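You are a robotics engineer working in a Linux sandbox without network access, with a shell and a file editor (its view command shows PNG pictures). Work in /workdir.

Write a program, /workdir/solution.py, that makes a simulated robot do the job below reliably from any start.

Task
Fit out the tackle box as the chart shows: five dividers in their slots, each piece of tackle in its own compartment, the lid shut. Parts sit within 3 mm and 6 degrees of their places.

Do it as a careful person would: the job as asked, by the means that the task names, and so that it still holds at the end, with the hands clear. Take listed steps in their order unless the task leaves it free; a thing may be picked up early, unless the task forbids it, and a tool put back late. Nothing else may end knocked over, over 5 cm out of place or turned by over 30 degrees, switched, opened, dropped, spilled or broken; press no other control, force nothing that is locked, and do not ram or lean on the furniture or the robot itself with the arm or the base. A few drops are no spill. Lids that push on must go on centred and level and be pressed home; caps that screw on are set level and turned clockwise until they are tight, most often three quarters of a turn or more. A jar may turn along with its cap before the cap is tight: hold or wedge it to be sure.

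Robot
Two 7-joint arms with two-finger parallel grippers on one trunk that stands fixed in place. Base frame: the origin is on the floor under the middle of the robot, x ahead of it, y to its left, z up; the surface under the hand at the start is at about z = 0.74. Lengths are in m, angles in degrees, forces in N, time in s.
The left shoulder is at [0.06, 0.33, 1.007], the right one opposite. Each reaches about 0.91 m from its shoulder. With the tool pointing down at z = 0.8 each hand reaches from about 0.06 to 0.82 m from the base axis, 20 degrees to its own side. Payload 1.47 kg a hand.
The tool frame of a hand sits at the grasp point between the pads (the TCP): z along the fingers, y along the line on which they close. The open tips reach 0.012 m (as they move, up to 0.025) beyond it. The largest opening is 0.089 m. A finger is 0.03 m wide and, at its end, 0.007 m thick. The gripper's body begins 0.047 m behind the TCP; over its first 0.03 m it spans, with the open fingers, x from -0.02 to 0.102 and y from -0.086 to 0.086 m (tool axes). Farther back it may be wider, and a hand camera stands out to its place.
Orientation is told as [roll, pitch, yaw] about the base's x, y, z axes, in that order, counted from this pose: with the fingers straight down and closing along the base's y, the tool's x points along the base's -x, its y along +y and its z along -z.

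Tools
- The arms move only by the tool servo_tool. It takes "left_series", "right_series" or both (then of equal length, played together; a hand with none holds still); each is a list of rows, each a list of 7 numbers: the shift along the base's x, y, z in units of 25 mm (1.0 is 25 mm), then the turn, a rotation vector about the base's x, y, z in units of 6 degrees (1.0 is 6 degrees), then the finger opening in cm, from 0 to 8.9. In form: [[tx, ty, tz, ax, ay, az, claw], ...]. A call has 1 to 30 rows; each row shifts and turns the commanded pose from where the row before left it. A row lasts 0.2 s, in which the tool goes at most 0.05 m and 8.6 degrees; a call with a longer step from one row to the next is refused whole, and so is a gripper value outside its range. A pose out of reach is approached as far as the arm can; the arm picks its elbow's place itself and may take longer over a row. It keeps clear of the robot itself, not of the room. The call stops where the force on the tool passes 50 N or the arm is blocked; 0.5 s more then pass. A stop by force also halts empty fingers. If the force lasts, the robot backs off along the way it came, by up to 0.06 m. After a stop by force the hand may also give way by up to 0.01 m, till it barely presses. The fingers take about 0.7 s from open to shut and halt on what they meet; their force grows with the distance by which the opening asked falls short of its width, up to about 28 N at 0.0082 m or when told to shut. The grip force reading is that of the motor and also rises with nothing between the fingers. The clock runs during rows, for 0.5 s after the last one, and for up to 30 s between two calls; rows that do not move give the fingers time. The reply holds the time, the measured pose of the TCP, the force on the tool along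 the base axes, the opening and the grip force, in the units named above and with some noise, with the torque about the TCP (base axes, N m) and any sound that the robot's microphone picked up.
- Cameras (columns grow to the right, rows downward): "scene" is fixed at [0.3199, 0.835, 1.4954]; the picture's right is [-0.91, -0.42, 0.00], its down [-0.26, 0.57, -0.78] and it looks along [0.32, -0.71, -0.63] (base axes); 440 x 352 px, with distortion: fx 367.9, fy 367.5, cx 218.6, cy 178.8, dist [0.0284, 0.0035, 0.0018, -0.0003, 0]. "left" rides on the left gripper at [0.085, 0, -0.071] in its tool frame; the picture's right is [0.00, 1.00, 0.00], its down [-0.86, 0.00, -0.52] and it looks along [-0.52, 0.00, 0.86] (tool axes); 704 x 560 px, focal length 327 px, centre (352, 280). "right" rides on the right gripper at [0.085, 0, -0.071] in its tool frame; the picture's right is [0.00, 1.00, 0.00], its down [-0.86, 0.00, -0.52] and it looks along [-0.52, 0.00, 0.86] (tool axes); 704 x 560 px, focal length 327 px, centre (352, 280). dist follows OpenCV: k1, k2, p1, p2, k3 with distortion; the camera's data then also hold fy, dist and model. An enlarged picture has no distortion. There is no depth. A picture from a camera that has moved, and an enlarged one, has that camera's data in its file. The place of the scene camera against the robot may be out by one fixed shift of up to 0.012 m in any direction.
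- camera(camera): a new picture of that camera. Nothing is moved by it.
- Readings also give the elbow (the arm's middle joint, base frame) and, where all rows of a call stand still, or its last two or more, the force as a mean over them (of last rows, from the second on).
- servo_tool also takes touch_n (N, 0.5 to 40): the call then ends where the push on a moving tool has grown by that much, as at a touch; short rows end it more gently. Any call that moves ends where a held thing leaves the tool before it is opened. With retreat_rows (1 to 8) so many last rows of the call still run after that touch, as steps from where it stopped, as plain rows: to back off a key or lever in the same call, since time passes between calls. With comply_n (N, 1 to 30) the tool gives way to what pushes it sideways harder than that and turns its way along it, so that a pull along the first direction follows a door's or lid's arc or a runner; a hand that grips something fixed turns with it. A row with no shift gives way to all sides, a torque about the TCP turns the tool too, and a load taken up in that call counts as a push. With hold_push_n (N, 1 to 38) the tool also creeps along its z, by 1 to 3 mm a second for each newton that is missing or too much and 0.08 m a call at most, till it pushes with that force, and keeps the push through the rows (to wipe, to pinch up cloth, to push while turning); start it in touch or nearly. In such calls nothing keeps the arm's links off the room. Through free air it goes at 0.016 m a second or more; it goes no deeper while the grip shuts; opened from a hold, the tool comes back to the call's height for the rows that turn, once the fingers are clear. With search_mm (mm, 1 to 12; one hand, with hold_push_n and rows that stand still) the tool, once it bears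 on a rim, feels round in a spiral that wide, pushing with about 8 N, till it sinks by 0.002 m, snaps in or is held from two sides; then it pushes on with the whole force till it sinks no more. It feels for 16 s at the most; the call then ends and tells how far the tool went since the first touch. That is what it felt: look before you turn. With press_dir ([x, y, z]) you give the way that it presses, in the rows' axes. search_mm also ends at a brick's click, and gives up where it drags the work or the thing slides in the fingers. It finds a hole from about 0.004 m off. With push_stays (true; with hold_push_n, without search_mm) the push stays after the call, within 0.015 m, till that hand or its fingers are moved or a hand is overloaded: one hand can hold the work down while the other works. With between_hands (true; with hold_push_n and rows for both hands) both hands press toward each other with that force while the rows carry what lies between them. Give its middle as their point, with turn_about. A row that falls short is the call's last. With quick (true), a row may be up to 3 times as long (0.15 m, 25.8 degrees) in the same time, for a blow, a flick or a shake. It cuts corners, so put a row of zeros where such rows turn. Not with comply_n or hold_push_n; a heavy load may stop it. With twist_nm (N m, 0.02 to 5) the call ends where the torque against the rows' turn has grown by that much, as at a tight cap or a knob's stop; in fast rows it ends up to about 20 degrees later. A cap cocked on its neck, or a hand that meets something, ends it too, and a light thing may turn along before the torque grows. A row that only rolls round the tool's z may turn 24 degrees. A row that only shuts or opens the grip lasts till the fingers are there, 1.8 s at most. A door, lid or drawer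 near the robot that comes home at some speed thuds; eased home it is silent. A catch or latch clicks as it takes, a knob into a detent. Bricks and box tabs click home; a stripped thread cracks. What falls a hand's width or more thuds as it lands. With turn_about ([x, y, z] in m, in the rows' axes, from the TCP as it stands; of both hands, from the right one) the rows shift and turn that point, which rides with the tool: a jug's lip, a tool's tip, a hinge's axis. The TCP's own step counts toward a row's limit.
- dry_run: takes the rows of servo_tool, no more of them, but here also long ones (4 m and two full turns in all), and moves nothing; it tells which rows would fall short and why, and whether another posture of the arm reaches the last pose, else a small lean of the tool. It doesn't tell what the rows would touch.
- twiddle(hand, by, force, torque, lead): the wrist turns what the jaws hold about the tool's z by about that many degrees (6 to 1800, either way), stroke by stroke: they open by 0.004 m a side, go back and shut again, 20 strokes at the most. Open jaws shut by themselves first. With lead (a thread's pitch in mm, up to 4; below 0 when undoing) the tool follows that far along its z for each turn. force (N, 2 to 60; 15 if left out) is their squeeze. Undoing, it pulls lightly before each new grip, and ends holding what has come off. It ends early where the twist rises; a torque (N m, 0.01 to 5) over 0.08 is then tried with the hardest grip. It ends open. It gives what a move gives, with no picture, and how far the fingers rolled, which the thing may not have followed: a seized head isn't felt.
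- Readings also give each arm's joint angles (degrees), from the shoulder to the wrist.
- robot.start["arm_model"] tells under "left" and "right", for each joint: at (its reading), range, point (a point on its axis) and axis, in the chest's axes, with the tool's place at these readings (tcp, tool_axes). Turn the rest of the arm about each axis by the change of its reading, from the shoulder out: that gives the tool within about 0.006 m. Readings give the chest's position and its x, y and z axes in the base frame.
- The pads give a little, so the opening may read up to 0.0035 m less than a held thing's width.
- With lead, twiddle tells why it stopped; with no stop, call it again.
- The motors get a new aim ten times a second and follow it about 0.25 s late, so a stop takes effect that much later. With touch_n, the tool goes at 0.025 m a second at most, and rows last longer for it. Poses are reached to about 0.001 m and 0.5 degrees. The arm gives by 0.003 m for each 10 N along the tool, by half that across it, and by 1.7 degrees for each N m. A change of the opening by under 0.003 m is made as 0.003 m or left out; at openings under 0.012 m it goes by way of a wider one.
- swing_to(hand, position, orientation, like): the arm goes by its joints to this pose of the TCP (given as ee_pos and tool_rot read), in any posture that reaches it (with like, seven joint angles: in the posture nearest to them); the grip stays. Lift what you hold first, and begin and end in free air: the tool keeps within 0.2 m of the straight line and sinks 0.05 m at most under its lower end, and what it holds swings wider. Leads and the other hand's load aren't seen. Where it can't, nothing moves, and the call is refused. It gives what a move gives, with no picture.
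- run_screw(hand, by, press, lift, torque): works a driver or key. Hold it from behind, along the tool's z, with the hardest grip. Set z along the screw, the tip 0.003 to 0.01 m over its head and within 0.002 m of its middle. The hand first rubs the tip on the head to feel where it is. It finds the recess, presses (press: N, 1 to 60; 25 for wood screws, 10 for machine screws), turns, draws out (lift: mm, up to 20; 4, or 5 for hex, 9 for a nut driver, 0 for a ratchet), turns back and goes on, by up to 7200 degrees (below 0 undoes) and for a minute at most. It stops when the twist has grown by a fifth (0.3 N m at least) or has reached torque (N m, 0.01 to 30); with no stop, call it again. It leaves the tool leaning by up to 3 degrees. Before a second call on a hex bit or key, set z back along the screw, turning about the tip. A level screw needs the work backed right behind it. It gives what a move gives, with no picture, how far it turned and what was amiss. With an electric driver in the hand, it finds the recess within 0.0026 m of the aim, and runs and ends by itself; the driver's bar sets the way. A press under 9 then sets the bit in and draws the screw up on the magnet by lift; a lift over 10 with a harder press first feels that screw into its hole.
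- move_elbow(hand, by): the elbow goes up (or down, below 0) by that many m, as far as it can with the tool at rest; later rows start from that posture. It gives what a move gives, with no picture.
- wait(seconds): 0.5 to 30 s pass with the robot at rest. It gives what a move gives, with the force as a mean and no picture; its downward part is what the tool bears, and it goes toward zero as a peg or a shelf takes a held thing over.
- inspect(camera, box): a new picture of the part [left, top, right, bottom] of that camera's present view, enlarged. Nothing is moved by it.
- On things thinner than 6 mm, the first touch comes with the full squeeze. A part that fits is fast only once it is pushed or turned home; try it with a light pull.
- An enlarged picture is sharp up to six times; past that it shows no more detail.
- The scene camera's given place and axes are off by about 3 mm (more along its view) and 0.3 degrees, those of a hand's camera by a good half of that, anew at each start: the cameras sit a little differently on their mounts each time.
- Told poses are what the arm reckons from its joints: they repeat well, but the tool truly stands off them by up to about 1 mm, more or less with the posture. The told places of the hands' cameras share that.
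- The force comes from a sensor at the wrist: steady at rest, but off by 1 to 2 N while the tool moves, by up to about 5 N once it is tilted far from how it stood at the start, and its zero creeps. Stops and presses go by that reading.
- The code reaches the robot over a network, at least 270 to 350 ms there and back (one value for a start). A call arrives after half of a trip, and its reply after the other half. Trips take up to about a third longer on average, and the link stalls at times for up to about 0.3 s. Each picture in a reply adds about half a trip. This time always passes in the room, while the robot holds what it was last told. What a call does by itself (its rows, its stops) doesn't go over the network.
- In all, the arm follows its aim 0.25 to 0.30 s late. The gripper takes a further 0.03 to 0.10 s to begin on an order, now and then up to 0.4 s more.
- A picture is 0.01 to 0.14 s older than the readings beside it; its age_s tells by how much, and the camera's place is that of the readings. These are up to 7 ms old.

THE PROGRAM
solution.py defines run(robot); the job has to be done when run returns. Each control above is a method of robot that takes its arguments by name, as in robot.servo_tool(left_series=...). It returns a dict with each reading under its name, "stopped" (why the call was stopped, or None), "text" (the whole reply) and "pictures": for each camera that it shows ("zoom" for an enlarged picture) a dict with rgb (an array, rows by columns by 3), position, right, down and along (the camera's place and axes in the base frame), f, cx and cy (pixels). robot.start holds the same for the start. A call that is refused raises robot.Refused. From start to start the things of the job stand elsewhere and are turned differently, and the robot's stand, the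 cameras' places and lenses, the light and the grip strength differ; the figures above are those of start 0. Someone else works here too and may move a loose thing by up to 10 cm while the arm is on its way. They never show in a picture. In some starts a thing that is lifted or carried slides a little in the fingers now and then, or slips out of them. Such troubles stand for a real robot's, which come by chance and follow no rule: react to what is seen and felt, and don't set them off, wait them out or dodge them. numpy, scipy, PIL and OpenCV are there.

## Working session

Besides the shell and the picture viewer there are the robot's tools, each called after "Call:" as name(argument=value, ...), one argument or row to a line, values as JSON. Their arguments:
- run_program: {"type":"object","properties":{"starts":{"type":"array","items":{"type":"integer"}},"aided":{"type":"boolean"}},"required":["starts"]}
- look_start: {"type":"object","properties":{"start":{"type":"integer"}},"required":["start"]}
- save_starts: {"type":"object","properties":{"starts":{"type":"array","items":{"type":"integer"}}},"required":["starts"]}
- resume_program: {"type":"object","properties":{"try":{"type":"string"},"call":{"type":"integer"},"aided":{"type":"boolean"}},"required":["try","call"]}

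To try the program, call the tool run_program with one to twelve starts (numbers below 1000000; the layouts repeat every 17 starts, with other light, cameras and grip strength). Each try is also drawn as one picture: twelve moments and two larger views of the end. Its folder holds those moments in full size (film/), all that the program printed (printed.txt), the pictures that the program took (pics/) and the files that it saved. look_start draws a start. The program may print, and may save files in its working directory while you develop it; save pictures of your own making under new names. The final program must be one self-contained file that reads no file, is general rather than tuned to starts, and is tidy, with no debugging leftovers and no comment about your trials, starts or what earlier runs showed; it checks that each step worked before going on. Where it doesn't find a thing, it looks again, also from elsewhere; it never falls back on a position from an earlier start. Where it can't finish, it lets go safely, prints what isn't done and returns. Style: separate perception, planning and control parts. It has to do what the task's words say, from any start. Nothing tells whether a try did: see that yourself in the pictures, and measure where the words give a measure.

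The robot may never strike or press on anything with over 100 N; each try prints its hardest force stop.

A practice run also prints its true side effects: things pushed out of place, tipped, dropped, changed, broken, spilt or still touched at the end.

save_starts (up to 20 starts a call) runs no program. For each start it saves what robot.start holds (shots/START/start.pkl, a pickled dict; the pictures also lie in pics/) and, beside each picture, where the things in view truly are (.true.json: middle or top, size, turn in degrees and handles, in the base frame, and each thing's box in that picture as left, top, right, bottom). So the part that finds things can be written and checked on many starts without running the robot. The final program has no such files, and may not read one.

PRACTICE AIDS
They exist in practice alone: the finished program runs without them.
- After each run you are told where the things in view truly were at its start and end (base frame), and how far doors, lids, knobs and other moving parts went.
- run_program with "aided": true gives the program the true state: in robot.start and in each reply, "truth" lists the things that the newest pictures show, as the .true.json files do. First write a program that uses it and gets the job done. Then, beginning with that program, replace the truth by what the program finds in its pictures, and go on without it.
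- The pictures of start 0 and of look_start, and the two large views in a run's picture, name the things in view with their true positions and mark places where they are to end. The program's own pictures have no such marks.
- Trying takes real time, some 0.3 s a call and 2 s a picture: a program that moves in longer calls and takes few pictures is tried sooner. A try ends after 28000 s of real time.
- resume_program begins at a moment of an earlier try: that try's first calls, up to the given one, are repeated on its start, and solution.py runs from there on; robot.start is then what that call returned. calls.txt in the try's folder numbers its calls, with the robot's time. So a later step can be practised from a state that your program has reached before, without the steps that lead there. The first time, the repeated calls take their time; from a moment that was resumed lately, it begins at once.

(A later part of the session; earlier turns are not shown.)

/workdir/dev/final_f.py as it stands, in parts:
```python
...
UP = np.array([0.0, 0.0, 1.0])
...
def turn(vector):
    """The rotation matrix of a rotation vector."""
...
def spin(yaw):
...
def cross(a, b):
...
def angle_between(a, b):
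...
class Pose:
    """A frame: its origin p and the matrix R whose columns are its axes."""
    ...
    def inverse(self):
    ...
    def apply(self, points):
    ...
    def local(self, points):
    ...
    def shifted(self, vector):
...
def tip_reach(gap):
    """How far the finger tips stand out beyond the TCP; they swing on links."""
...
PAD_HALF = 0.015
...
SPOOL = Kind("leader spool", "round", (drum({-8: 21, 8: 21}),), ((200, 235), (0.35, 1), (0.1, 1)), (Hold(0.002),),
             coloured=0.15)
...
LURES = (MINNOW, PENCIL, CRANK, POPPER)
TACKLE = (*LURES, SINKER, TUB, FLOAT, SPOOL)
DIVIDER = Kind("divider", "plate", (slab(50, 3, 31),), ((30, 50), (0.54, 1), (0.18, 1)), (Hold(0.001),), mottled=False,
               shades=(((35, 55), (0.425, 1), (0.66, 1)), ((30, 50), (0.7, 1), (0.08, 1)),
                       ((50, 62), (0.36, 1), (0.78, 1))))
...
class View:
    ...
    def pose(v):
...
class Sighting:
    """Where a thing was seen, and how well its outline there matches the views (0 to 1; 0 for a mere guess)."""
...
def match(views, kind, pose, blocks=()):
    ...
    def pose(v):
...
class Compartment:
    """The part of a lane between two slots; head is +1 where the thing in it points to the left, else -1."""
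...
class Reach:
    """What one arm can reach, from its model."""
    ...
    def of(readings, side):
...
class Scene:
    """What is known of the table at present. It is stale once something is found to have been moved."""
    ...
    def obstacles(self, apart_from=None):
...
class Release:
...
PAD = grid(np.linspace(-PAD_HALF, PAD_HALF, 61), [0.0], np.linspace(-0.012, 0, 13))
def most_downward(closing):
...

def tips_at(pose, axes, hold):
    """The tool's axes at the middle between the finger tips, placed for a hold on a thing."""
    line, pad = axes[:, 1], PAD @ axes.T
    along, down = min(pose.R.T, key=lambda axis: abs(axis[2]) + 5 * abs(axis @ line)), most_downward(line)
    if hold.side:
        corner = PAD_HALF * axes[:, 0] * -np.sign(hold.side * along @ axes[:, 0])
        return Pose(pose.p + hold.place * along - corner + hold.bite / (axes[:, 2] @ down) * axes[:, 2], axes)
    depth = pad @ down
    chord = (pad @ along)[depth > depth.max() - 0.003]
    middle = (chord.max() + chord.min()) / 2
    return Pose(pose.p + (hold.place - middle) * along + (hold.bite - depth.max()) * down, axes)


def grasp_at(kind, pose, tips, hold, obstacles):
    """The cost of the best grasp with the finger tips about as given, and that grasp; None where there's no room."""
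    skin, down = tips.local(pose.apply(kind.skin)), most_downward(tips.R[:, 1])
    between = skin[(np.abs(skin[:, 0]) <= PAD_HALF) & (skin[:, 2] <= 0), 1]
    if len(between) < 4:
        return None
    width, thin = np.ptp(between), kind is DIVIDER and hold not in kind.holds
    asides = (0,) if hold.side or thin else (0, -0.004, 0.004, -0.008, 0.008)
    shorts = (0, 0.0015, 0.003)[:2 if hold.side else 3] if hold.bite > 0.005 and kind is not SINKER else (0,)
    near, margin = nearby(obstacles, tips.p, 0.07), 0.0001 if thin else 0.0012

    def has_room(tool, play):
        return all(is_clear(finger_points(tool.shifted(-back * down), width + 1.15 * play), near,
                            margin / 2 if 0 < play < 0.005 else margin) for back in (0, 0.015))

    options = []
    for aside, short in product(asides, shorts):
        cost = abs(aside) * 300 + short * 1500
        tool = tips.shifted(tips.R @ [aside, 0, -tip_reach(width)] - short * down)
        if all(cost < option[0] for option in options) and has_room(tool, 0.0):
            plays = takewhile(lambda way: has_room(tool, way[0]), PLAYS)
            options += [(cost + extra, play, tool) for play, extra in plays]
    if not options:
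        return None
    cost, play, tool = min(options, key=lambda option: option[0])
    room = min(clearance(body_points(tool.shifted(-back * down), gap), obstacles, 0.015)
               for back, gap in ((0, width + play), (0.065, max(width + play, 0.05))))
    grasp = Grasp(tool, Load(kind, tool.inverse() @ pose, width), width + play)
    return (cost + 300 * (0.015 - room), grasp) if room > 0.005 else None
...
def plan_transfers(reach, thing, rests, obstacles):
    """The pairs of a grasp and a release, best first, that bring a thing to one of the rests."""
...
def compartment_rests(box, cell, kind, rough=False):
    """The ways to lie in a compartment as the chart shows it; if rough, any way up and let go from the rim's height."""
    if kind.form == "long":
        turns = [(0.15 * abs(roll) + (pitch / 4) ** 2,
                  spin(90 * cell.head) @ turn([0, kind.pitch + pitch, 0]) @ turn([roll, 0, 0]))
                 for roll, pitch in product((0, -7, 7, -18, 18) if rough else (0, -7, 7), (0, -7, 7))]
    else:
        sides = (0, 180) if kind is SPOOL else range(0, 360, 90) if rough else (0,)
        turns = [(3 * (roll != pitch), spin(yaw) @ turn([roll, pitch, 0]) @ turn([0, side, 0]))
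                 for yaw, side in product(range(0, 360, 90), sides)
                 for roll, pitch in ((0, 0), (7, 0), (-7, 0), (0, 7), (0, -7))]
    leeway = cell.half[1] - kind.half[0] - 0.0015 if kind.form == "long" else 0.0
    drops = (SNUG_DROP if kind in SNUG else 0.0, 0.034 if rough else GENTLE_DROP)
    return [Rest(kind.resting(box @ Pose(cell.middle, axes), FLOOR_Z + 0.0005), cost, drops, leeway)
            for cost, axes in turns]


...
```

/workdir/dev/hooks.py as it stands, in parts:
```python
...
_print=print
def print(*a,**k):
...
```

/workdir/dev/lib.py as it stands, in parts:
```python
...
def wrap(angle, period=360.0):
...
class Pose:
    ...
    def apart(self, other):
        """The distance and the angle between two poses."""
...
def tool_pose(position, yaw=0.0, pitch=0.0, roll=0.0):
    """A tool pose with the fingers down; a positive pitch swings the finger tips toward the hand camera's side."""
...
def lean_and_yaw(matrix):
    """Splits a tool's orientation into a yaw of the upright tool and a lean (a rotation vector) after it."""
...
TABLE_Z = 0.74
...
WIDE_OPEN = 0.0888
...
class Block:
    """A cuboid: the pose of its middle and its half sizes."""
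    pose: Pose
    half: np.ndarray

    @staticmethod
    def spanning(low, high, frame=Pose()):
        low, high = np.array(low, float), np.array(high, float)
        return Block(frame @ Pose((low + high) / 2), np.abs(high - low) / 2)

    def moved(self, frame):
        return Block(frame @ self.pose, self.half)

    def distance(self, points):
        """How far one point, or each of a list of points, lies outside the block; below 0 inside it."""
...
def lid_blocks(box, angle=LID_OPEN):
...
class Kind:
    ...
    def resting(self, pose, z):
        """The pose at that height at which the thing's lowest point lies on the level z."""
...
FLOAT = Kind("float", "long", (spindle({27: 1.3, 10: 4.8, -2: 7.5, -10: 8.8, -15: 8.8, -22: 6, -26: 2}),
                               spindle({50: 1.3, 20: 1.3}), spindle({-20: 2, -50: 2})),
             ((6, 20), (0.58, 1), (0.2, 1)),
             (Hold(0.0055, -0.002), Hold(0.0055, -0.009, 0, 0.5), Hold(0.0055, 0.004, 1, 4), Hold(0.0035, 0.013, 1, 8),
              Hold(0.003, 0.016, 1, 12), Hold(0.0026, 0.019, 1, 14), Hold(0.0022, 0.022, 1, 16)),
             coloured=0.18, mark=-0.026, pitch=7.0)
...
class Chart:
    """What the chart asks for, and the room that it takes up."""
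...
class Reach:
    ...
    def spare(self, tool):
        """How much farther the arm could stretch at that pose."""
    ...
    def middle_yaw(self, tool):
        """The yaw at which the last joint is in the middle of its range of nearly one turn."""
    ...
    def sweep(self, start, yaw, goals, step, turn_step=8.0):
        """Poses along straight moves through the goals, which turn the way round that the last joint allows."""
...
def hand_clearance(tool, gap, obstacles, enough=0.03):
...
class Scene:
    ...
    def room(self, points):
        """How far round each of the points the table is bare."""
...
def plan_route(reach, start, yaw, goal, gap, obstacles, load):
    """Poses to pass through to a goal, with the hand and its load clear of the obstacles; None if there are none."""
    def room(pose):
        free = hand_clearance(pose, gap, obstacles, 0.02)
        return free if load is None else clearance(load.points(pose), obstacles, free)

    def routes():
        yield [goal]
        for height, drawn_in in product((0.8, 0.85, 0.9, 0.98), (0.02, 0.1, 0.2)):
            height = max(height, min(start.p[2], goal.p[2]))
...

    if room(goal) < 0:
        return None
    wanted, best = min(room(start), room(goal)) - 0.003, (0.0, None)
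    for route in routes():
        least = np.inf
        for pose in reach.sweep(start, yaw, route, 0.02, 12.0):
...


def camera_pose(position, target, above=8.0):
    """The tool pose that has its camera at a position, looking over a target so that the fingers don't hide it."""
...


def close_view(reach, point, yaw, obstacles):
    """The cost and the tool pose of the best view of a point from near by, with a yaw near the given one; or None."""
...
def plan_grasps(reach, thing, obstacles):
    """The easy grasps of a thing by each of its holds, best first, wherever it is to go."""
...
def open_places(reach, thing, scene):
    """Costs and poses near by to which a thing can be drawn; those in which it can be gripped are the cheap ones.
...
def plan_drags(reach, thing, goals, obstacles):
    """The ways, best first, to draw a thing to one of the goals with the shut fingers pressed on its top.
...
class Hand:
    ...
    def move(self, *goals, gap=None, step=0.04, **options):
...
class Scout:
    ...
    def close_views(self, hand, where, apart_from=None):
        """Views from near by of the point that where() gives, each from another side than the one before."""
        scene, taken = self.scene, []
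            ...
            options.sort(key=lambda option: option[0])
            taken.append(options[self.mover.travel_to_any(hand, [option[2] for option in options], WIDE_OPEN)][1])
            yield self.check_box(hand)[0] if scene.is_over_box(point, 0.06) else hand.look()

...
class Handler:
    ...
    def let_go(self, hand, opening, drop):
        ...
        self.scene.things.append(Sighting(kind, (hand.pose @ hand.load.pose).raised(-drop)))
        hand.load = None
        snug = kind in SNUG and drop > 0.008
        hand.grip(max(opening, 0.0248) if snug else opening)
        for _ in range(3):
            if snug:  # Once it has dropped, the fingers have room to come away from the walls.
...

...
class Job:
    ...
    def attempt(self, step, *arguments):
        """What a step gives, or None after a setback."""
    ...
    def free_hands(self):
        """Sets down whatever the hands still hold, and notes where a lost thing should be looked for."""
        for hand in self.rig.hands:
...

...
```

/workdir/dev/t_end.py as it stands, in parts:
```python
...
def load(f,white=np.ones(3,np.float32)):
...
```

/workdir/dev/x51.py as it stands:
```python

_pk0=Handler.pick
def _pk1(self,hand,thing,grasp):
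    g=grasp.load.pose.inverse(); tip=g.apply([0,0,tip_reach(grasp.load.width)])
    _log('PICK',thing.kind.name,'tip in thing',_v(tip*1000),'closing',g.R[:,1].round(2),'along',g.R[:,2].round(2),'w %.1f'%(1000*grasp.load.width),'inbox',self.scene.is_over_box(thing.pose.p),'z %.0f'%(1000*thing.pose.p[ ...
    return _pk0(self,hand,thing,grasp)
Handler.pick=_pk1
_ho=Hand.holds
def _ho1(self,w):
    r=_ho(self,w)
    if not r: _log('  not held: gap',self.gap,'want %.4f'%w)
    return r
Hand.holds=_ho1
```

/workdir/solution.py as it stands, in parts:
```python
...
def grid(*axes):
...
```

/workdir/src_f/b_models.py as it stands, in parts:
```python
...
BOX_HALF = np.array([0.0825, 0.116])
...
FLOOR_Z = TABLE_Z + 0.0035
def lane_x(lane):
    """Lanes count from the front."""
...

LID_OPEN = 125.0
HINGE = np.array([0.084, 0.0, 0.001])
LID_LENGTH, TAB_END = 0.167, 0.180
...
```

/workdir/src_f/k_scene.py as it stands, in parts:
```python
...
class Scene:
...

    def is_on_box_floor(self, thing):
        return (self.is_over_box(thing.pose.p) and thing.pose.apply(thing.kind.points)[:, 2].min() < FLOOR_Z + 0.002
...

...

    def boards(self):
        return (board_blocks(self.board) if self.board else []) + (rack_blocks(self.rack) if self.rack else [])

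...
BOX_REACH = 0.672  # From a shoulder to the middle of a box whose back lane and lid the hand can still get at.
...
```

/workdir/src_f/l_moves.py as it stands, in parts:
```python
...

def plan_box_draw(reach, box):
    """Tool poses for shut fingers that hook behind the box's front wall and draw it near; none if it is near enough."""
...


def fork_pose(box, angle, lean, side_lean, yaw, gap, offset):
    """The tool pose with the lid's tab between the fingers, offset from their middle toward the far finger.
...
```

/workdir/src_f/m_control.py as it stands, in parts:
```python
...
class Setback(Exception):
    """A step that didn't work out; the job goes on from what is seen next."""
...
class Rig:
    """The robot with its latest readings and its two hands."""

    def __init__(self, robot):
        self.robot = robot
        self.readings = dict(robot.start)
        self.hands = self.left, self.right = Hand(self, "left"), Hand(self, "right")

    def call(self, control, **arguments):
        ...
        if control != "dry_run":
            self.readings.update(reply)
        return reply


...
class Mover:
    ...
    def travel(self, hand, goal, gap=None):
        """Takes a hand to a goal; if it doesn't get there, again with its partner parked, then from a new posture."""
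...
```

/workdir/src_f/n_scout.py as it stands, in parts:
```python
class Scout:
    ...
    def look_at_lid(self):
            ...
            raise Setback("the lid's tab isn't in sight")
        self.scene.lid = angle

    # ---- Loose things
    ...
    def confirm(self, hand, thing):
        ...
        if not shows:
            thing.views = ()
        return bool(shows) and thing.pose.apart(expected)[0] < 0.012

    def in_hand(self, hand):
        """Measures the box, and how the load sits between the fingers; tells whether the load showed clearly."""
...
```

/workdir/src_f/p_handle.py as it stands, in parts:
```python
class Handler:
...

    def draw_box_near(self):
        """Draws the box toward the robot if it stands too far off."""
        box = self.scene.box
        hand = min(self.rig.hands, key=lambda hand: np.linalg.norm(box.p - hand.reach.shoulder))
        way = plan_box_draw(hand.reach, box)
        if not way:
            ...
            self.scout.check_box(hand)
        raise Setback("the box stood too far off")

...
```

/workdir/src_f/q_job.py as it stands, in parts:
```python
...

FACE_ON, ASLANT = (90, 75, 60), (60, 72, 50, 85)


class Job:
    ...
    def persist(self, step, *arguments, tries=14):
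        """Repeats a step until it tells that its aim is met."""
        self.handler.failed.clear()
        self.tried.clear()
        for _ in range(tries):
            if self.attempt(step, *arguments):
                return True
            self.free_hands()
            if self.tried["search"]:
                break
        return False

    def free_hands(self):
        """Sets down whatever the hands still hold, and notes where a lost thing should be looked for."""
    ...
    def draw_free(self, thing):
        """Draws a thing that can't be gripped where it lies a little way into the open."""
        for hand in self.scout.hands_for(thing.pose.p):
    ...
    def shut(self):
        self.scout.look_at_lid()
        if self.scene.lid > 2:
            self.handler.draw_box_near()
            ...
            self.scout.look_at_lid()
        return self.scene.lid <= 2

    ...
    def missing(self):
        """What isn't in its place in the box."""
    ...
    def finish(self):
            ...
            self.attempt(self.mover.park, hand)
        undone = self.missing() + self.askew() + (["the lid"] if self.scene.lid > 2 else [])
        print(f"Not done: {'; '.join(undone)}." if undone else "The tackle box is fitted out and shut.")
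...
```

```bash
cd /workdir && ls -d runs/*/ | awk -F/ '{print $2}' | cut -c1-3 | uniq -c | tail -30 | tr '\n' ';'; echo; for d in runs/0[5-7]*; do n=$(ls $d/v*.pkl 2>/dev/null | wc -l); [ $n -gt 50 ] && echo -n "$(basename $d):$n "; done; df -h /workdir | tail -1
```

```text
      1 046;      1 047;      1 048;      2 049;      9 050;      1 051;     12 052;     12 053;     12 054;      1 055;      1 056;     10 057;     10 058;     10 059;      1 060;      1 061;      1 062;      1 063;     10 064;      1 065;      2 066;      1 067;      1 068;      1 069;      1 070;      1 071;     10 072;     10 073;     10 074;     10 075;
050_start310:139 050_start311:177 050_start312:176 050_start313:145 050_start314:148 050_start315:153 050_start316:153 050_start317:162 050_start319:154 054_start424:130 054_start425:196 054_start426:172 054_start427:162 054_start428:157 054_start429:203 054_start430:152 054_start431:113 054_start432:169 054_start433:162 054_start434:132 054_start435:164 066_start467:79 066_start472:75 075_start486:198 075_start487:176 075_start488:163 075_start489:296 075_start490:162 075_start491:383 075_start492:177 075_start494:183 075_start495:163 075_start500:162 /dev/vda        252G   36G   46G  44% /
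```

```bash
cd /workdir && cat src/f_chart.py | sed -n 1,50p; grep -h chart runs/075*/log.txt | cut -c1-200 | head -4; cat dev/zh.py | head -40
```

```text
# ---- The chart -------------------------------------------------------------------------------------------------------

PALE_GREEN = ((60, 130), (0.08, 0.42), (0.3, 1))


@dataclass(frozen=True)
class Compartment:
    """The part of a lane between two slots; head is +1 where the thing in it points to the left, else -1."""
    lane: int
    left: int
    right: int
    head: int = 1

    @property
    def ends(self):
        return np.array([slot_y(self.right) + DIVIDER.half[1] * (self.right <= SLOTS),
                         slot_y(self.left) - DIVIDER.half[1] * (self.left > 0)])

    @property
    def middle(self):
        return np.array([lane_x(self.lane), self.ends.mean(), 0.0])

    @property
    def half(self):
        return np.array([LANE_PITCH - WALL, np.ptp(self.ends)]) / 2


@dataclass(frozen=True, eq=False)
class Chart:
    """What the chart asks for, and the room that it takes up."""
    slots: list
    compartments: dict
    block: Block


def drawing_corners(view):
    """The corners of each pale green four-sided drawing in the picture."""
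    green = cv2.morphologyEx(view.colour(*PALE_GREEN).astype(np.uint8), cv2.MORPH_OPEN, disc(1))
    for contour in cv2.findContours(cv2.morphologyEx(green, cv2.MORPH_CLOSE, disc(5)), cv2.RETR_EXTERNAL,
                                    cv2.CHAIN_APPROX_NONE)[0]:
        hull = cv2.convexHull(contour)
        corners = cv2.approxPolyDP(hull, 0.03 * cv2.arcLength(hull, True), True)[:, 0]
        if len(corners) == 4 and cv2.contourArea(contour) > max(5000, 0.7 * cv2.contourArea(hull)):
            yield sharpen_corners(corners.astype(float), contour[:, 0].astype(float))


def sharpen_corners(corners, contour):
    """Where the lines meet that fit the contour along each of the four sides."""
    lines = []
[14 27s] chart [(0, 1), (0, 4), (1, 2), (1, 5), (2, 3)] [(2, 0, 1), (2, 3, 1), (1, 0, 1), (1, 2, 1), (1, 5, 1), (0, 0, 1), (0, 1, 1), (0, 4, 1)]
[15 35s] chart [(0, 1), (0, 4), (1, 2), (1, 5), (2, 3)] [(2, 0, 1), (2, 3, 1), (1, 0, 1), (1, 2, 1), (1, 5, 1), (0, 0, 1), (0, 1, 1), (0, 4, 1)]
[14 28s] chart [(0, 1), (0, 4), (1, 2), (1, 5), (2, 3)] [(2, 0, 1), (2, 3, 1), (1, 0, 1), (1, 2, 1), (1, 5, 1), (0, 0, 1), (0, 1, 1), (0, 4, 1)]
[14 28s] chart [(0, 1), (0, 4), (1, 2), (1, 5), (2, 3)] [(2, 0, 1), (2, 3, 1), (1, 0, 1), (1, 2, 1), (1, 5, 1), (0, 0, 1), (0, 1, 1), (0, 4, 1)]
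from zd import *
R=pickle.load(open('shots/0/start.pkl','rb'))
d=[d for d in cases('runs/054_start425',['float'])][1]
vs,zs,sc,t,tl=setup(d); cell=replace(Compartment(*CELLS[FLOAT]),head=1); print(off(sc,FLOAT,t.pose))
sc.things=[Sighting(KN[n],Pose(p,Rm),m) for n,p,Rm,m in zs[-1].d['things'] if n!='float' and n in KN]
for x in (0,2,3,4,5,6):
    row=[]
    for y in (-5,-3,0,3,5):
        t=Sighting(FLOAT,FLOAT.resting(sc.box@Pose(cell.middle+[x/1000,y/1000,0],spin(90)@turn([0,7,0])),FLOOR_Z),0.8)
        p=next(plan_transfers(Reach.of(R,'right'),t,compartment_rests(sc.box,cell,FLOAT),sc.obstacles(t)),None)
        row.append('%-22s'%(p and ('c%.0f w%.1f o%.1f s%.1f l%.0f'%(p[0],1000*p[1][0].load.width,1000*p[1][0].opening,1000*np.linalg.norm(p[1][1].shift),angle_between(p[1][0].tool.R[:,2],-UP)))))
    print(x,*row)
```

```bash
cd /workdir && cp dev/final_f.py dev/lib_f.py && python3 - <<'E'
import re
p='src/k_scene.py'; s=open(p).read()
old=s[s.index("def tips_at(pose, axes, hold):"):s.index("def grasp_at(kind, pose, tips, hold, obstacles):")]
new='''def lengthwise(pose, line):
    """A thing's most level axis across a closing line."""
    return min(pose.R.T, key=lambda axis: abs(axis[2]) + 5 * abs(axis @ line))


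def tips_at(pose, axes, hold):
    """The tool's axes at the middle between the finger tips, placed for a hold on a thing."""
    line, pad = axes[:, 1], PAD @ axes.T
    along, down = lengthwise(pose, line), most_downward(line)
    if hold.side:
        corner = PAD_HALF * axes[:, 0] * -np.sign(hold.side * along @ axes[:, 0])
        return Pose(pose.p + hold.place * along - corner + hold.bite / (axes[:, 2] @ down) * axes[:, 2], axes)
    depth, level = pad @ down, cross(line, down)
    chord = (pad @ level)[depth > depth.max() - 0.003]
    middle = (chord.max() + chord.min()) / 2
    return Pose(pose.p + hold.place * along - middle * level + (hold.bite - depth.max()) * down, axes)


def covers(tips, pose, hold):
    """Whether the pads lie well over the place of a hold; beside it, they would squeeze a rounded thing out."""
    line = tips.R[:, 1]
    place = pose.p + hold.place * lengthwise(pose, line) - max(0.004 - hold.bite, 0) * most_downward(line)
    aside, _, ahead = tips.local(place)
    return abs(aside) < PAD_HALF - 0.001 and ahead < -0.0015


'''
s=s.replace(old,new)
old='''        cost = abs(aside) * 300 + short * 1500
        tool = tips.shifted(tips.R @ [aside, 0, -tip_reach(width)] - short * down)
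        if all(cost < option[0] for option in options) and has_room(tool, 0.0):
'''
new='''        cost, shifted = abs(aside) * 300 + short * 1500, tips.shifted(aside * tips.R[:, 0] - short * down)
        tool = shifted.shifted(-tip_reach(width) * tips.R[:, 2])
        firm = hold.side or kind is DIVIDER or covers(shifted, pose, hold)
        if firm and all(cost < option[0] for option in options) and has_room(tool, 0.0):
'''
assert old in s; s=s.replace(old,new)
old='''        turns = [(3 * (roll != pitch), spin(yaw) @ turn([roll, pitch, 0]) @ turn([0, side, 0]))
                 for yaw, side in product(range(0, 360, 90), sides)
                 for roll, pitch in ((0, 0), (7, 0), (-7, 0), (0, 7), (0, -7))]
'''
new='''        leans = [(0, 0)] if kind is SPOOL else [(0, 0), (7, 0), (-7, 0), (0, 7), (0, -7)]  # It only fits in level.
        turns = [(3 * (roll != pitch), spin(yaw) @ turn([roll, pitch, 0]) @ turn([0, side, 0]))
                 for yaw, side, (roll, pitch) in product(range(0, 360, 90), sides, leans)]
'''
assert old in s; s=s.replace(old,new)
open(p,'w').write(s)
E
dev/build.sh lib; cat > dev/t_cmp.py <<'E'
import sys,pickle,glob,re,importlib,numpy as np,time
sys.path.insert(0,'/workdir/dev')
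L=importlib.import_module(sys.argv[1]); globals().update(vars(L))
R=pickle.load(open('/workdir/shots/0/start.pkl','rb')); reaches=[Reach.of(R,s) for s in('left','right')]
KN={k.name:k for k in (*TACKLE,DIVIDER)}
CELLS=dict(zip(TACKLE,[(2,0,3),(2,3,6),(1,0,2),(1,2,5),(1,5,6),(0,0,1),(0,1,4),(0,4,6)]))
out={}
for run in sorted(glob.glob('/workdir/runs/075*')+glob.glob('/workdir/runs/054*')+glob.glob('/workdir/runs/050*')):
    try: lines=open(run+'/log.txt').read().split('\n')
    except OSError: continue
    for l in lines:
        m=re.match(r'\[(\d+) .*confirm True',l)
        if not m: continue
        try: d=pickle.load(open(f'{run}/v{int(m[1]):03d}.pkl','rb'))
        except OSError: continue
        if 'board' not in d: continue
        sc=Scene(box=Pose(*d['box']),board=d['board'] and Pose(*d['board']),rack=d['rack'] and Pose(*d['rack']),seated=d['seated'])
        sc.things=[Sighting(KN[n],Pose(p,Rm),mt) for n,p,Rm,mt in d['things'] if n in KN]
        tool=Pose(*d['tool']); t=min(sc.things,key=lambda t:np.linalg.norm(t.pose.p-tool.p-0.08*most_downward(tool.R[:,1])))
        if t.kind is DIVIDER or t.kind in LURES: continue
        rests=compartment_rests(sc.box,Compartment(*CELLS[t.kind]),t.kind)
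        ps=[p for r in reaches for p in [next(plan_transfers(r,t,rests,sc.obstacles(t)),None)] if p]
        p=min(ps,key=lambda p:p[0],default=None)
        if p:
            g=p[1][0].load.pose.inverse(); tip=g.apply([0,0,tip_reach(p[1][0].load.width)])
            txt='c%.0f tip %s l%.0f->%.0f w%.1f'%(p[0],(tip*1000).round().astype(int),angle_between(p[1][0].tool.R[:,2],-UP),angle_between(p[1][1].tool.R[:,2],-UP),1000*p[1][0].load.width)
        else: txt='None'
        print(run[-12:],m[1],t.kind.name,'t%.0f'%angle_between(t.pose.R[:,2],UP),'|',txt,flush=True)
E
(OMP_NUM_THREADS=1 timeout 550 python3 dev/t_cmp.py lib_f > /tmp/old.txt 2>&1 &  OMP_NUM_THREADS=1 timeout 550 python3 dev/t_cmp.py lib > /tmp/new.txt 2>&1; wait); wc -l /tmp/old.txt /tmp/new.txt; paste -d'|' /tmp/old.txt /tmp/new.txt | awk -F'|' '$2!=$4{print $1 "|" $2 "|" $4}'
```

```text
  141 /tmp/old.txt
  141 /tmp/new.txt
  282 total
050_start313 431 leader spool t19 | c1 tip [4 0 0] l8->11 w42.0| c1 tip [ 4  0 -1] l8->11 w42.0
050_start314 401 float t7 | c4 tip [-6  0 -3] l8->8 w17.6| c4 tip [-6  0 -4] l8->8 w17.6
050_start315 358 float t9 | c1 tip [ 2  0 -3] l8->8 w17.6| c1 tip [ 2  0 -4] l8->8 w17.6
050_start316 446 leader spool t0 | c16 tip [11  0  4] l24->31 w42.0| c18 tip [11  0  6] l34->34 w42.0
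050_start317 430 leader spool t32 | c8 tip [-2  0 -2] l5->25 w42.0| c15 tip [-1  0 -2] l13->30 w42.0
050_start319 415 float t7 | c9 tip [-6  1 -3] l10->3 w17.3| c7 tip [-1  0  0] l13->9 w17.3
050_start319 489 leader spool t31 | c6 tip [4 0 0] l9->16 w42.0| c9 tip [ 4  0 -1] l26->12 w42.0
054_start426 427 leader spool t33 | c7 tip [4 0 0] l8->18 w42.0| c9 tip [ 0  0 -1] l19->20 w42.0
054_start428 413 leader spool t29 | c5 tip [4 0 0] l8->14 w42.0| c7 tip [ 4  0 -2] l21->14 w42.0
054_start432 460 leader spool t19 | c1 tip [4 0 0] l8->11 w42.0| c1 tip [ 4  0 -1] l8->11 w42.0
054_start433 391 float t7 | c10 tip [ 1  0 -1] l16->16 w17.6| c7 tip [-1  0  0] l13->9 w17.3
075_start486 496 leader spool t0 | c16 tip [11  0  4] l24->31 w42.0| c18 tip [11  0  6] l34->34 w42.0
075_start487 413 leader spool t32 | c8 tip [-2  0 -2] l1->25 w42.0| c13 tip [4 0 0] l9->31 w42.0
075_start488 363 float t6 | c1 tip [ 2  0 -3] l8->5 w17.6| c1 tip [ 2  0 -4] l8->5 w17.6
075_start489 488 float t7 | c5 tip [-6  0 -3] l8->8 w17.6| c5 tip [-6  0 -4] l8->8 w17.6
075_start489 549 leader spool t30 | c5 tip [-4  0  0] l10->14 w42.0| c8 tip [-4  0 -2] l23->14 w42.0
075_start494 451 leader spool t33 | c7 tip [4 0 0] l8->18 w42.0| c9 tip [ 0  0 -1] l18->21 w42.0
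075_start500 431 leader spool t18 | c1 tip [4 0 0] l8->10 w42.0| c1 tip [ 4  0 -1] l8->10 w42.0
```

```bash
cd /workdir && python3 - <<'E'
p='src/k_scene.py'; s=open(p).read()
old=s[s.index("    if room(goal) < 0:\n        return None\n    wanted, best"):s.index("def camera_pose(position")]
new='''    def wanted(pose):
        """As much room as at the tighter end; away from the ends, a few millimetres in any case."""
        widening = [free + 0.15 * np.linalg.norm(pose.p - end.p) for free, end in zip(ends, (start, goal))]
        return max(min(ends), min(0.009, *widening)) - 0.003

    ends, best = (room(start), room(goal)), (0.0, None)
    if ends[1] < 0:
        return None
    for route in routes():
        least, enough = np.inf, True
        for pose in reach.sweep(start, yaw, route, 0.02, 12.0):
            free = min(room(pose), 0.02 + reach.spare(pose))
            least, enough = min(least, free), enough and free >= wanted(pose)
            if least < best[0] and not enough:
                break
        if enough:
            return route
        if least > best[0]:
            best = (least, route)
    return best[1]


def way_out(tool, gap, obstacles):
    """The nearest pose straight back from a hand's work at which it has room to open and to turn."""
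    least = min(hand_clearance(tool, gap, obstacles), 0.005) - 0.002
    poses = (tool.shifted(-back * most_downward(tool.R[:, 1])) for back in np.arange(0, 0.085, 0.01))
    return max(takewhile(lambda pose: hand_clearance(pose, gap, obstacles) > least, poses),
               key=lambda pose: hand_clearance(pose, WIDE_OPEN, obstacles, 0.012))


'''
s=s.replace(old,new); open(p,'w').write(s)

p='src/m_control.py'; s=open(p).read()
old='''    @staticmethod
    def is_in_the_way(other, hand, goal):'''
new='''    def back_out(self, hand):
        """Draws a hand whose work was broken off out from between the things, its fingers as they are."""
        clear = way_out(hand.pose, hand.gap, self.scene.obstacles())
        if clear.apart(hand.pose)[0] > 0.005:
            hand.move(clear, step=0.012, touch_n=12)

'''+old
assert old in s; s=s.replace(old,new); open(p,'w').write(s)

p='src/q_job.py'; s=open(p).read()
old='''        """Sets down whatever the hands still hold, and notes where a lost thing should be looked for."""'''
new='''        """Sets down whatever the hands still hold, notes where a lost thing should be looked for, and backs out."""'''
assert old in s; s=s.replace(old,new)
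old='''                hand.load = None

    def get_ready'''
new='''                hand.load = None
            self.attempt(self.mover.back_out, hand)

    def get_ready'''
assert old in s; s=s.replace(old,new); open(p,'w').write(s)

p='src/n_scout.py'; s=open(p).read()
old=s[s.index('''        """Views from near by of the point that where() gives'''):s.index("            taken.append(options[")]
new='''        """Views from near by of the point that where() gives, each from another side if the room allows."""
        scene, taken = self.scene, []
        while True:
            point, obstacles = where(), scene.obstacles(apart_from)
            options = [(view[0] + abs(wrap(yaw - hand.wound_yaw)) / 60 + 3 * (yaw in taken), yaw, view[1])
                       for yaw in range(0, 360, 45) for view in [close_view(hand.reach, point, yaw, obstacles)] if view]
            options.sort(key=lambda option: option[0])
            options = [option for option in options if taken and abs(wrap(option[1] - taken[-1])) > 80] or options
'''
s=s.replace(old,new); open(p,'w').write(s)
E
dev/build.sh lib; cat > /tmp/rt.py <<'E'
import pickle,sys,numpy as np,glob,time
sys.path.insert(0,'/workdir/dev')
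from lib import *
d=pickle.load(open('/workdir/runs/075_start491/v591.pkl','rb'))
st=pickle.load(open('/workdir/shots/0/start.pkl','rb'))
reach=Reach.of(st,'right')
t=Pose(*d['tool']); way=most_downward(t.R[:,1])
sc=Scene(box=Pose(*d['box']),board=Pose(*d['board']),rack=Pose(*d['rack']))
for up in (0.015,0.035):
    start=t.shifted((0.065-up)*way); goal=tool_pose([0.36,-0.14,1.0],-25)
    obs=sc.obstacles(); s2=way_out(start,0.0,obs); print('back',s2.apart(start)[0]); start=s2
    yaw=lean_and_yaw(start.R)[1]; mid=reach.middle_yaw(start); yaw=mid+wrap(yaw-mid)
    r=plan_route(reach,start,yaw,goal,WIDE_OPEN,obs,None)
    print(up,'room start',hand_clearance(start,WIDE_OPEN,obs,0.02),'route',r and [p.p.round(3) for p in r])
    if r: print('  lid clearance',[round(1000*hand_clearance(p,WIDE_OPEN,lid_blocks(sc.box),0.05)) for p in reach.sweep(start,yaw,r,0.02,12)])
KN={k.name:k for k in (*TACKLE,DIVIDER)}
def _t(p): return '%s y%.0f l%.0f'%((p.p*1000).round(),lean_and_yaw(p.R)[1],angle_between(p.R[:,2],-UP))
sc.bare={'r':np.full((400,700),0.06)}; sc.chart=Chart([],{FLOAT:Compartment(0,1,4)},Block(Pose(np.array([3.,3,3])),np.ones(3)*.01))
for n in (536,560,591,610):
    d=pickle.load(open(f'/workdir/runs/075_start491/v{n}.pkl','rb'))
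    tr=[x for x in d['truth'] if 'float' in x['name']][0]
    th=Sighting(FLOAT,FLOAT.resting(Pose(np.array(tr['centre']),spin(tr['yaw']+180)@turn([0,7,0])),TABLE_Z),0.8); sc.things=[th]
    print(n,tr['centre'],tr['yaw'],'in box frame',sc.box.local(th.pose.p).round(3),'views',[(y,round(v[0])) for y in range(0,360,45) for v in [close_view(reach,th.pose.p,y,sc.obstacles(th))] if v])
    for c,g in islice(plan_grasps(reach,th,sc.obstacles(th)),3):
        i=g.load.pose.inverse(); print('   grasp',round(c),_t(g.tool),(1000*i.apply([0,0,tip_reach(g.load.width)])).round(),round(1000*g.load.width,1))
    goals=list(open_places(reach,th,sc)); print('   goals',[(round(c),(1000*(g.p-th.pose.p))[:2].round().tolist(),round(wrap(g.yaw-th.pose.yaw))) for c,g in goals])
    for g,w in islice(plan_drags(reach,th,goals,sc.obstacles(th)),4): print('   drag',(1000*(g.p-th.pose.p))[:2].round(),round(wrap(g.yaw-th.pose.yaw)),_t(w[0]),round(reach.spare(w[0]),3))
E
python3 /tmp/rt.py
```

```text
back 0.08000000000000002
0.015 room start 0.017725019407978892 route [array([ 0.686, -0.277,  0.857]), array([ 0.36, -0.14,  1.  ]), array([ 0.36, -0.14,  1.  ])]
  lid clearance [13, 14, 21, 29, 42, 50, 50, 50, 50, 50, 50, 50, 50, 50, 50, 50, 50, 50, 50, 50, 50, 50, 50, 50, 50, 50]
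back 0.059999999999999935
0.035 room start 0.01772501940797889 route [array([ 0.686, -0.277,  0.857]), array([ 0.36, -0.14,  1.  ]), array([ 0.36, -0.14,  1.  ])]
  lid clearance [13, 14, 21, 29, 42, 50, 50, 50, 50, 50, 50, 50, 50, 50, 50, 50, 50, 50, 50, 50, 50, 50, 50, 50, 50, 50]
536 [0.776, -0.233, 0.748] -29.0 in box frame [ 0.206 -0.128 -0.028] views [(45, 6), (90, 3), (135, 5), (315, 5)]
   goals [(31, [2.0, 3.0], -18), (31, [-1.0, -4.0], 18), (30, [-12.0, 2.0], 0), (30, [-8.0, 9.0], 0), (30, [8.0, -9.0], 0), (30, [12.0, -2.0], 0), (30, [-10.0, 6.0], 0), (30, [10.0, -6.0], 0), (30, [6.0, 5.0], -35), (30, [-2.0, -7.0], 35), (28, [-25.0, 4.0], 0), (28, [-16.0, 19.0], 0), (28, [16.0, -19.0], 0), (28, [25.0, -4.0], 0), (28, [-22.0, 12.0], 0), (28, [22.0, -12.0], 0), (26, [-26.0, 30.0], 0), (15, [26.0, -30.0], 0), (26, [40.0, -6.0], 0), (26, [-35.0, 19.0], 0), (17, [35.0, -19.0], 0), (22, [-6.0, -10.0], 0), (22, [6.0, 10.0], 0), (20, [-12.0, -22.0], 0), (20, [12.0, 22.0], 0), (20, [-19.0, -35.0], 0), (18, [19.0, 35.0], 0)]
   drag [ 26. -30.] 0 [ 787. -238.  787.] y-119 l30 0.054
   drag [ 35. -19.] 0 [ 787. -238.  787.] y-119 l30 0.054
   drag [ 26. -30.] 0 [ 788. -239.  788.] y102 l33 0.024
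   drag [-19. -35.] 0 [ 787. -238.  787.] y-119 l30 0.054
560 [0.779, -0.225, 0.748] -26.0 in box frame [ 0.206 -0.119 -0.028] views [(45, 8), (90, 3), (135, 5)]
   goals [(31, [2.0, 3.0], -18), (31, [-1.0, -4.0], 18), (30, [-12.0, 1.0], 0), (30, [-8.0, 9.0], 0), (30, [8.0, -9.0], 0), (30, [12.0, -1.0], 0), (30, [-11.0, 5.0], 0), (30, [11.0, -5.0], 0), (30, [5.0, 6.0], -35), (30, [-1.0, -8.0], 35), (28, [-25.0, 3.0], 0), (28, [-17.0, 18.0], 0), (28, [17.0, -18.0], 0), (28, [25.0, -3.0], 0), (28, [-22.0, 11.0], 0), (28, [22.0, -11.0], 0), (26, [-40.0, 4.0], 0), (26, [-28.0, 29.0], 0), (16, [28.0, -29.0], 0), (26, [40.0, -4.0], 0), (26, [-36.0, 18.0], 0), (26, [36.0, -18.0], 0), (22, [-5.0, -11.0], 0), (22, [5.0, 11.0], 0), (20, [-11.0, -22.0], 0), (20, [11.0, 22.0], 0), (20, [-18.0, -36.0], 0), (18, [18.0, 36.0], 0)]
   drag [ 28. -29.] 0 [ 791. -230.  788.] y105 l33 0.014
   drag [-11. -22.] 0 [ 791. -230.  788.] y105 l33 0.014
   drag [11. 22.] 0 [ 791. -230.  788.] y105 l33 0.014
   drag [-18. -36.] 0 [ 791. -230.  788.] y105 l33 0.014
591 [0.759, -0.209, 0.75] 17.0 in box frame [ 0.182 -0.111 -0.028] views [(45, 10), (90, 8), (135, 12)]
   goals [(31, [-1.0, 4.0], -18), (31, [2.0, -4.0], 18), (30, [-12.0, 1.0], 0), (30, [12.0, -1.0], 0), (30, [10.0, 7.0], 0), (30, [-11.0, -4.0], 0), (30, [11.0, 4.0], 0), (30, [0.0, 8.0], -35), (30, [4.0, -6.0], 35), (28, [-25.0, 1.0], 0), (28, [25.0, -1.0], 0), (28, [20.0, 15.0], 0), (28, [24.0, 7.0], 0), (26, [-40.0, 2.0], 0), (26, [40.0, -2.0], 0), (26, [32.0, 24.0], 0), (26, [38.0, 12.0], 0), (22, [4.0, -11.0], 0), (22, [-4.0, 11.0], 0), (20, [7.0, -24.0], 0), (20, [-7.0, 24.0], 0), (18, [12.0, -38.0], 0), (18, [-12.0, 38.0], 0)]
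610 [0.751, -0.196, 0.748] 15.0 in box frame [ 0.17  -0.102 -0.028] views [(90, 7), (135, 11)]
   goals [(31, [-0.0, 4.0], -18), (31, [2.0, -4.0], 18), (30, [-10.0, -7.0], 0), (30, [-12.0, 1.0], 0), (30, [12.0, -1.0], 0), (30, [10.0, 7.0], 0), (30, [-12.0, -3.0], 0), (30, [12.0, 3.0], 0), (30, [0.0, 8.0], -35), (30, [4.0, -6.0], 35), (28, [-20.0, -14.0], 0), (28, [-25.0, 2.0], 0), (28, [25.0, -2.0], 0), (28, [20.0, 14.0], 0), (28, [-24.0, -6.0], 0), (28, [24.0, 6.0], 0), (26, [-40.0, 3.0], 0), (26, [40.0, -3.0], 0), (26, [33.0, 23.0], 0), (26, [-39.0, -10.0], 0), (26, [39.0, 10.0], 0), (22, [3.0, -12.0], 0), (22, [-3.0, 12.0], 0), (20, [6.0, -24.0], 0), (20, [-6.0, 24.0], 0), (18, [10.0, -39.0], 0), (18, [-10.0, 39.0], 0)]
```

```bash
cd /workdir && python3 - <<'E'
p='src/l_moves.py'; s=open(p).read()
old=s[s.index("def plan_box_draw(reach, box):"):s.index("def fork_pose(")]
new='''def plan_box_draw(reach, box, least):
    """Tool poses for shut fingers that hook behind the box's front wall and draw it near, by the least way or more.

    There are none if it is near enough and no way is asked for.
    """
    excess = np.linalg.norm((box.p - reach.shoulder)[:2]) - BOX_REACH
    way = max(least, min(excess + 0.025, 0.07) if excess > 0 else 0.0)
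    hook = tool_pose(box.apply([lane_x(0), 0, tip_reach(0.0) - 0.009]), box.yaw - 90 * reach.sign)
    return [hook, hook.shifted(-(0.016 + way) * box.R[:, 0])] if way else []


'''
s=s.replace(old,new); open(p,'w').write(s)

p='src/p_handle.py'; s=open(p).read()
for old,new in (('''    def draw_box_near(self):
        """Draws the box toward the robot if it stands too far off."""''','''    def draw_box_near(self, least=0.0):
        """Draws the box toward the robot if it stands too far off, and by the least way in any case."""'''),
 ("plan_box_draw(hand.reach, box)","plan_box_draw(hand.reach, box, least)"),
 ('raise Setback("the box stood too far off")','raise Setback("the box had to be drawn nearer")')):
    assert old in s; s=s.replace(old,new)
open(p,'w').write(s)

p='src/k_scene.py'; s=open(p).read()
old='''    def is_on_box_floor(self, thing):'''
new='''    def is_behind_box(self, point):
        """Whether a point lies under the open lid, or so near it that the lid is in a hand's way."""
        back, aside, _ = self.box.local(point)
        return BOX_HALF[0] < back < BOX_HALF[0] + LID_LENGTH and abs(aside) < BOX_HALF[1] + 0.04

'''+old
assert old in s; s=s.replace(old,new)
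old='''    def boards(self):'''
new='''    def is_bare_before_box(self, way):
        return self.room(self.box.apply(grid([-BOX_HALF[0] - way], np.linspace(-1, 1, 9) * BOX_HALF[1], [0]))).all()

'''+old
assert old in s; s=s.replace(old,new)
open(p,'w').write(s)

p='src/b_models.py'; s=open(p).read()
assert "LID_OPEN = 125.0\n" in s
s=s.replace("LID_OPEN = 125.0\n","LID_OPEN, LID_SHUT = 125.0, 2.0\n"); open(p,'w').write(s)

p='src/m_control.py'; s=open(p).read()
for old,new in (('''    """The robot with its latest readings and its two hands."""''','''    """The robot with its latest readings and its two hands; it notes when a click is heard."""'''),
 ('''        self.readings = dict(robot.start)
''','''        self.readings = dict(robot.start)
        self.clicked = False
'''),
 ('''            self.readings.update(reply)
''','''            self.readings.update(reply)
            self.clicked |= "heard: click" in reply["text"]
''')):
    assert old in s; s=s.replace(old,new)
open(p,'w').write(s)

p='src/n_scout.py'; s=open(p).read()
old='''        self.scene.lid = angle
'''
new='''        self.scene.lid, self.rig.clicked = angle, False
'''
assert old in s; s=s.replace(old,new); open(p,'w').write(s)

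p='src/q_job.py'; s=open(p).read()
for old,new in (('''        """Repeats a step until it tells that its aim is met."""
        self.handler.failed.clear()
        self.tried.clear()
        for _ in range(tries):
            if self.attempt(step, *arguments):
                return True
            self.free_hands()
            if self.tried["search"]:
                break
        return False
''','''        """Repeats a step until it tells that its aim is met; gives up once a thing is lost or the lid has latched."""
        self.handler.failed.clear()
        self.tried.clear()
        for _ in range(tries):
            if self.rig.clicked and self.scene.chart:
                self.attempt(self.scout.look_at_lid)
            if self.tried["search"] or self.scene.lid <= LID_SHUT:
                break
            if self.attempt(step, *arguments):
                return True
            self.free_hands()
        return False
'''),
('''        """Draws a thing that can't be gripped where it lies a little way into the open."""''',
 '''        """Draws a thing that can't be gripped where it lies a little way into the open, or the box away from it."""'''),
('''        thing.views = ()
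        raise Setback(f"no way''','''        thing.views = ()
        if self.scene.is_behind_box(thing.pose.p) and self.scene.is_bare_before_box(BOX_STEP):
            self.handler.draw_box_near(BOX_STEP)
        raise Setback(f"no way'''),
("FACE_ON, ASLANT = (90, 75, 60), (60, 72, 50, 85)\n","FACE_ON, ASLANT = (90, 75, 60), (60, 72, 50, 85)\nBOX_STEP = 0.045\n"),
("if self.scene.lid > 2:","if self.scene.lid > LID_SHUT:"),("return self.scene.lid <= 2","return self.scene.lid <= LID_SHUT"),
('["the lid"] if self.scene.lid > 2 else []','["the lid"] if self.scene.lid > LID_SHUT else []')):
    assert old in s,old; s=s.replace(old,new)
open(p,'w').write(s)
E
cat > dev/x52.py <<'E'

def _restore(job,pk,cal,loose):
    import re,ast
    sc=job.scene; d=_pk.load(open(pk,'rb')); KN={k.name:k for k in (*TACKLE,DIVIDER)}
    sc.box=Pose(*d['box']); sc.board=Pose(*d['board']); sc.rack=Pose(*d['rack']); sc.seated=set(d['seated'])
    sc.things=[Sighting(KN[n],Pose(p,R),m) for n,p,R,m in d['things'] if n in KN and KN[n] not in loose]
def _main(job):
    sc=job.scene
    sc.box=Pose(*map(np.array,BOX)); job.free_hands(); _print('backed out',_t(job.rig.right.pose))
    job.mover.travel(job.rig.right,tool_pose([0.36,-0.14,1.0],-25),WIDE_OPEN)
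    job.get_ready()
    sc.seated=set(sc.chart.slots); sc.things=[t for t in sc.things if t.kind in LOOSE]
    for k,c in sc.chart.compartments.items():
        if k not in LOOSE:
            sc.things.append(Sighting(k,k.resting(sc.box@Pose(c.middle,spin(90*c.head)),FLOOR_Z),0.8))
    for k in LOOSE: job.persist(job.pack,k,False)
    job.persist(job.review,tries=2)
    if not job.missing(): job.persist(job.shut,tries=5)
E
python3 - <<'E'
import pickle
d=pickle.load(open('/workdir/runs/075_start491/v591.pkl','rb'))
open('/workdir/dev/x53.py','w').write('\nBOX=%r\nLOOSE=[FLOAT]\n'%([d['box'][0].tolist(),d['box'][1].tolist()],))
d=pickle.load(open('/workdir/runs/075_start489/v557.pkl','rb'))
open('/workdir/dev/x54.py','w').write('\nBOX=%r\nLOOSE=[SPOOL]\n'%([d['box'][0].tolist(),d['box'][1].tolist()],))
E
dev/build.sh dev/hooks.py dev/x51.py dev/x52.py dev/x53.py; python3 -c "import ast;ast.parse(open('solution.py').read())"; awk 'length>120' src/*.py
```

```text
(no output)
```

Call:
resume_program(
  try="075_start491",
  call=596,
  aided=true,
)

```text
start 491: the program ran to its end; ended at 1531 s after 146 calls; force stops 0; side effects: none; picture: runs/076_start491/film.png
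truly, at the start (base frame, m): tackle box middle [0.631, -0.041, 0.758], turned -110.0 degrees; yellow divider middle [0.615, 0.3, 0.767], turned -90.0 degrees; yellow divider middle [0.615, 0.26, 0.767], turned -90.0 degrees; yellow divider middle [0.615, 0.22, 0.767], turned -90.0 degrees; yellow divider middle [0.615, 0.18, 0.767], turned -90.0 degrees; yellow divider middle [0.615, 0.14, 0.767], turned -90.0 degrees; green minnow lure middle [0.479, -0.428, 0.748], turned -90.0 degrees; pink pencil lure middle [0.59, -0.285, 0.76], turned -90.0 degrees; orange crank lure middle [0.58, -0.404, 0.76], turned -90.0 degrees; red popper lure middle [0.746, -0.366, 0.748], turned 95.0 degrees; bell sinker middle [0.633, -0.405, 0.763], turned -90.0 degrees; purple bead tub middle [0.464, -0.145, 0.751], turned -125.0 degrees; white float middle [0.776, -0.233, 0.748], turned -29.0 degrees; blue leader spool middle [0.53, -0.335, 0.76], turned -128.0 degrees; divider board middle [0.615, 0.22, 0.75], turned -90.0 degrees; tackle board middle [0.615, -0.335, 0.75], turned -90.0 degrees
truly, at the end (base frame, m): tackle box middle [0.538, -0.002, 0.758], turned -106.0 degrees; yellow divider middle [0.507, 0.086, 0.759], turned -106.0 degrees; yellow divider middle [0.549, 0.034, 0.759], turned -106.0 degrees; yellow divider middle [0.59, -0.017, 0.759], turned 74.0 degrees; yellow divider middle [0.476, -0.023, 0.759], turned -106.0 degrees; yellow divider middle [0.518, -0.074, 0.759], turned -106.0 degrees; green minnow lure middle [0.605, 0.04, 0.752], turned -107.0 degrees; pink pencil lure middle [0.575, -0.074, 0.752], turned -106.0 degrees; orange crank lure middle [0.559, 0.072, 0.752], turned -107.0 degrees; red popper lure middle [0.533, -0.019, 0.752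], turned -105.0 degrees; purple bead tub middle [0.512, 0.104, 0.755], turned -160.0 degrees; white float middle [0.492, 0.032, 0.752], turned -106.0 degrees; blue leader spool middle [0.465, -0.061, 0.752], turned 21.0 degrees; tackle board middle [0.615, -0.335, 0.75], turned -90.0 degrees; divider board middle [0.615, 0.213, 0.75], turned -90.0 degrees
truly, parts that move: tackle box lid turns from 0 (shut) to 125 (open) degrees: 125 at the start, -0 to 125 on the way, -0 at the end
backed out 776,-269,854 y-177 l44
[58] box moved -43,16,1
[61] Setback: the box had to be drawn nearer.
[69] Setback: the right hand didn't arrive: it has no free way.
[70] Setback: the right hand didn't arrive: it has no free way.
[77] box moved -42,14,0
[80] Setback: the box had to be drawn nearer.
END min -1,2,1 y-1 t0 | pen 1,-2,1 y0 t0 | cra -0,1,1 y-1 t0 | pop -0,1,1 y1 t0 | bea -0,-0,1 t0 | flo 0,1,0 y0 t161 | lea 0,-1,1 t0 lid [-0.0]
[146] The tackle box is fitted out and shut.
calls 146 t 1531.0 real 496
```

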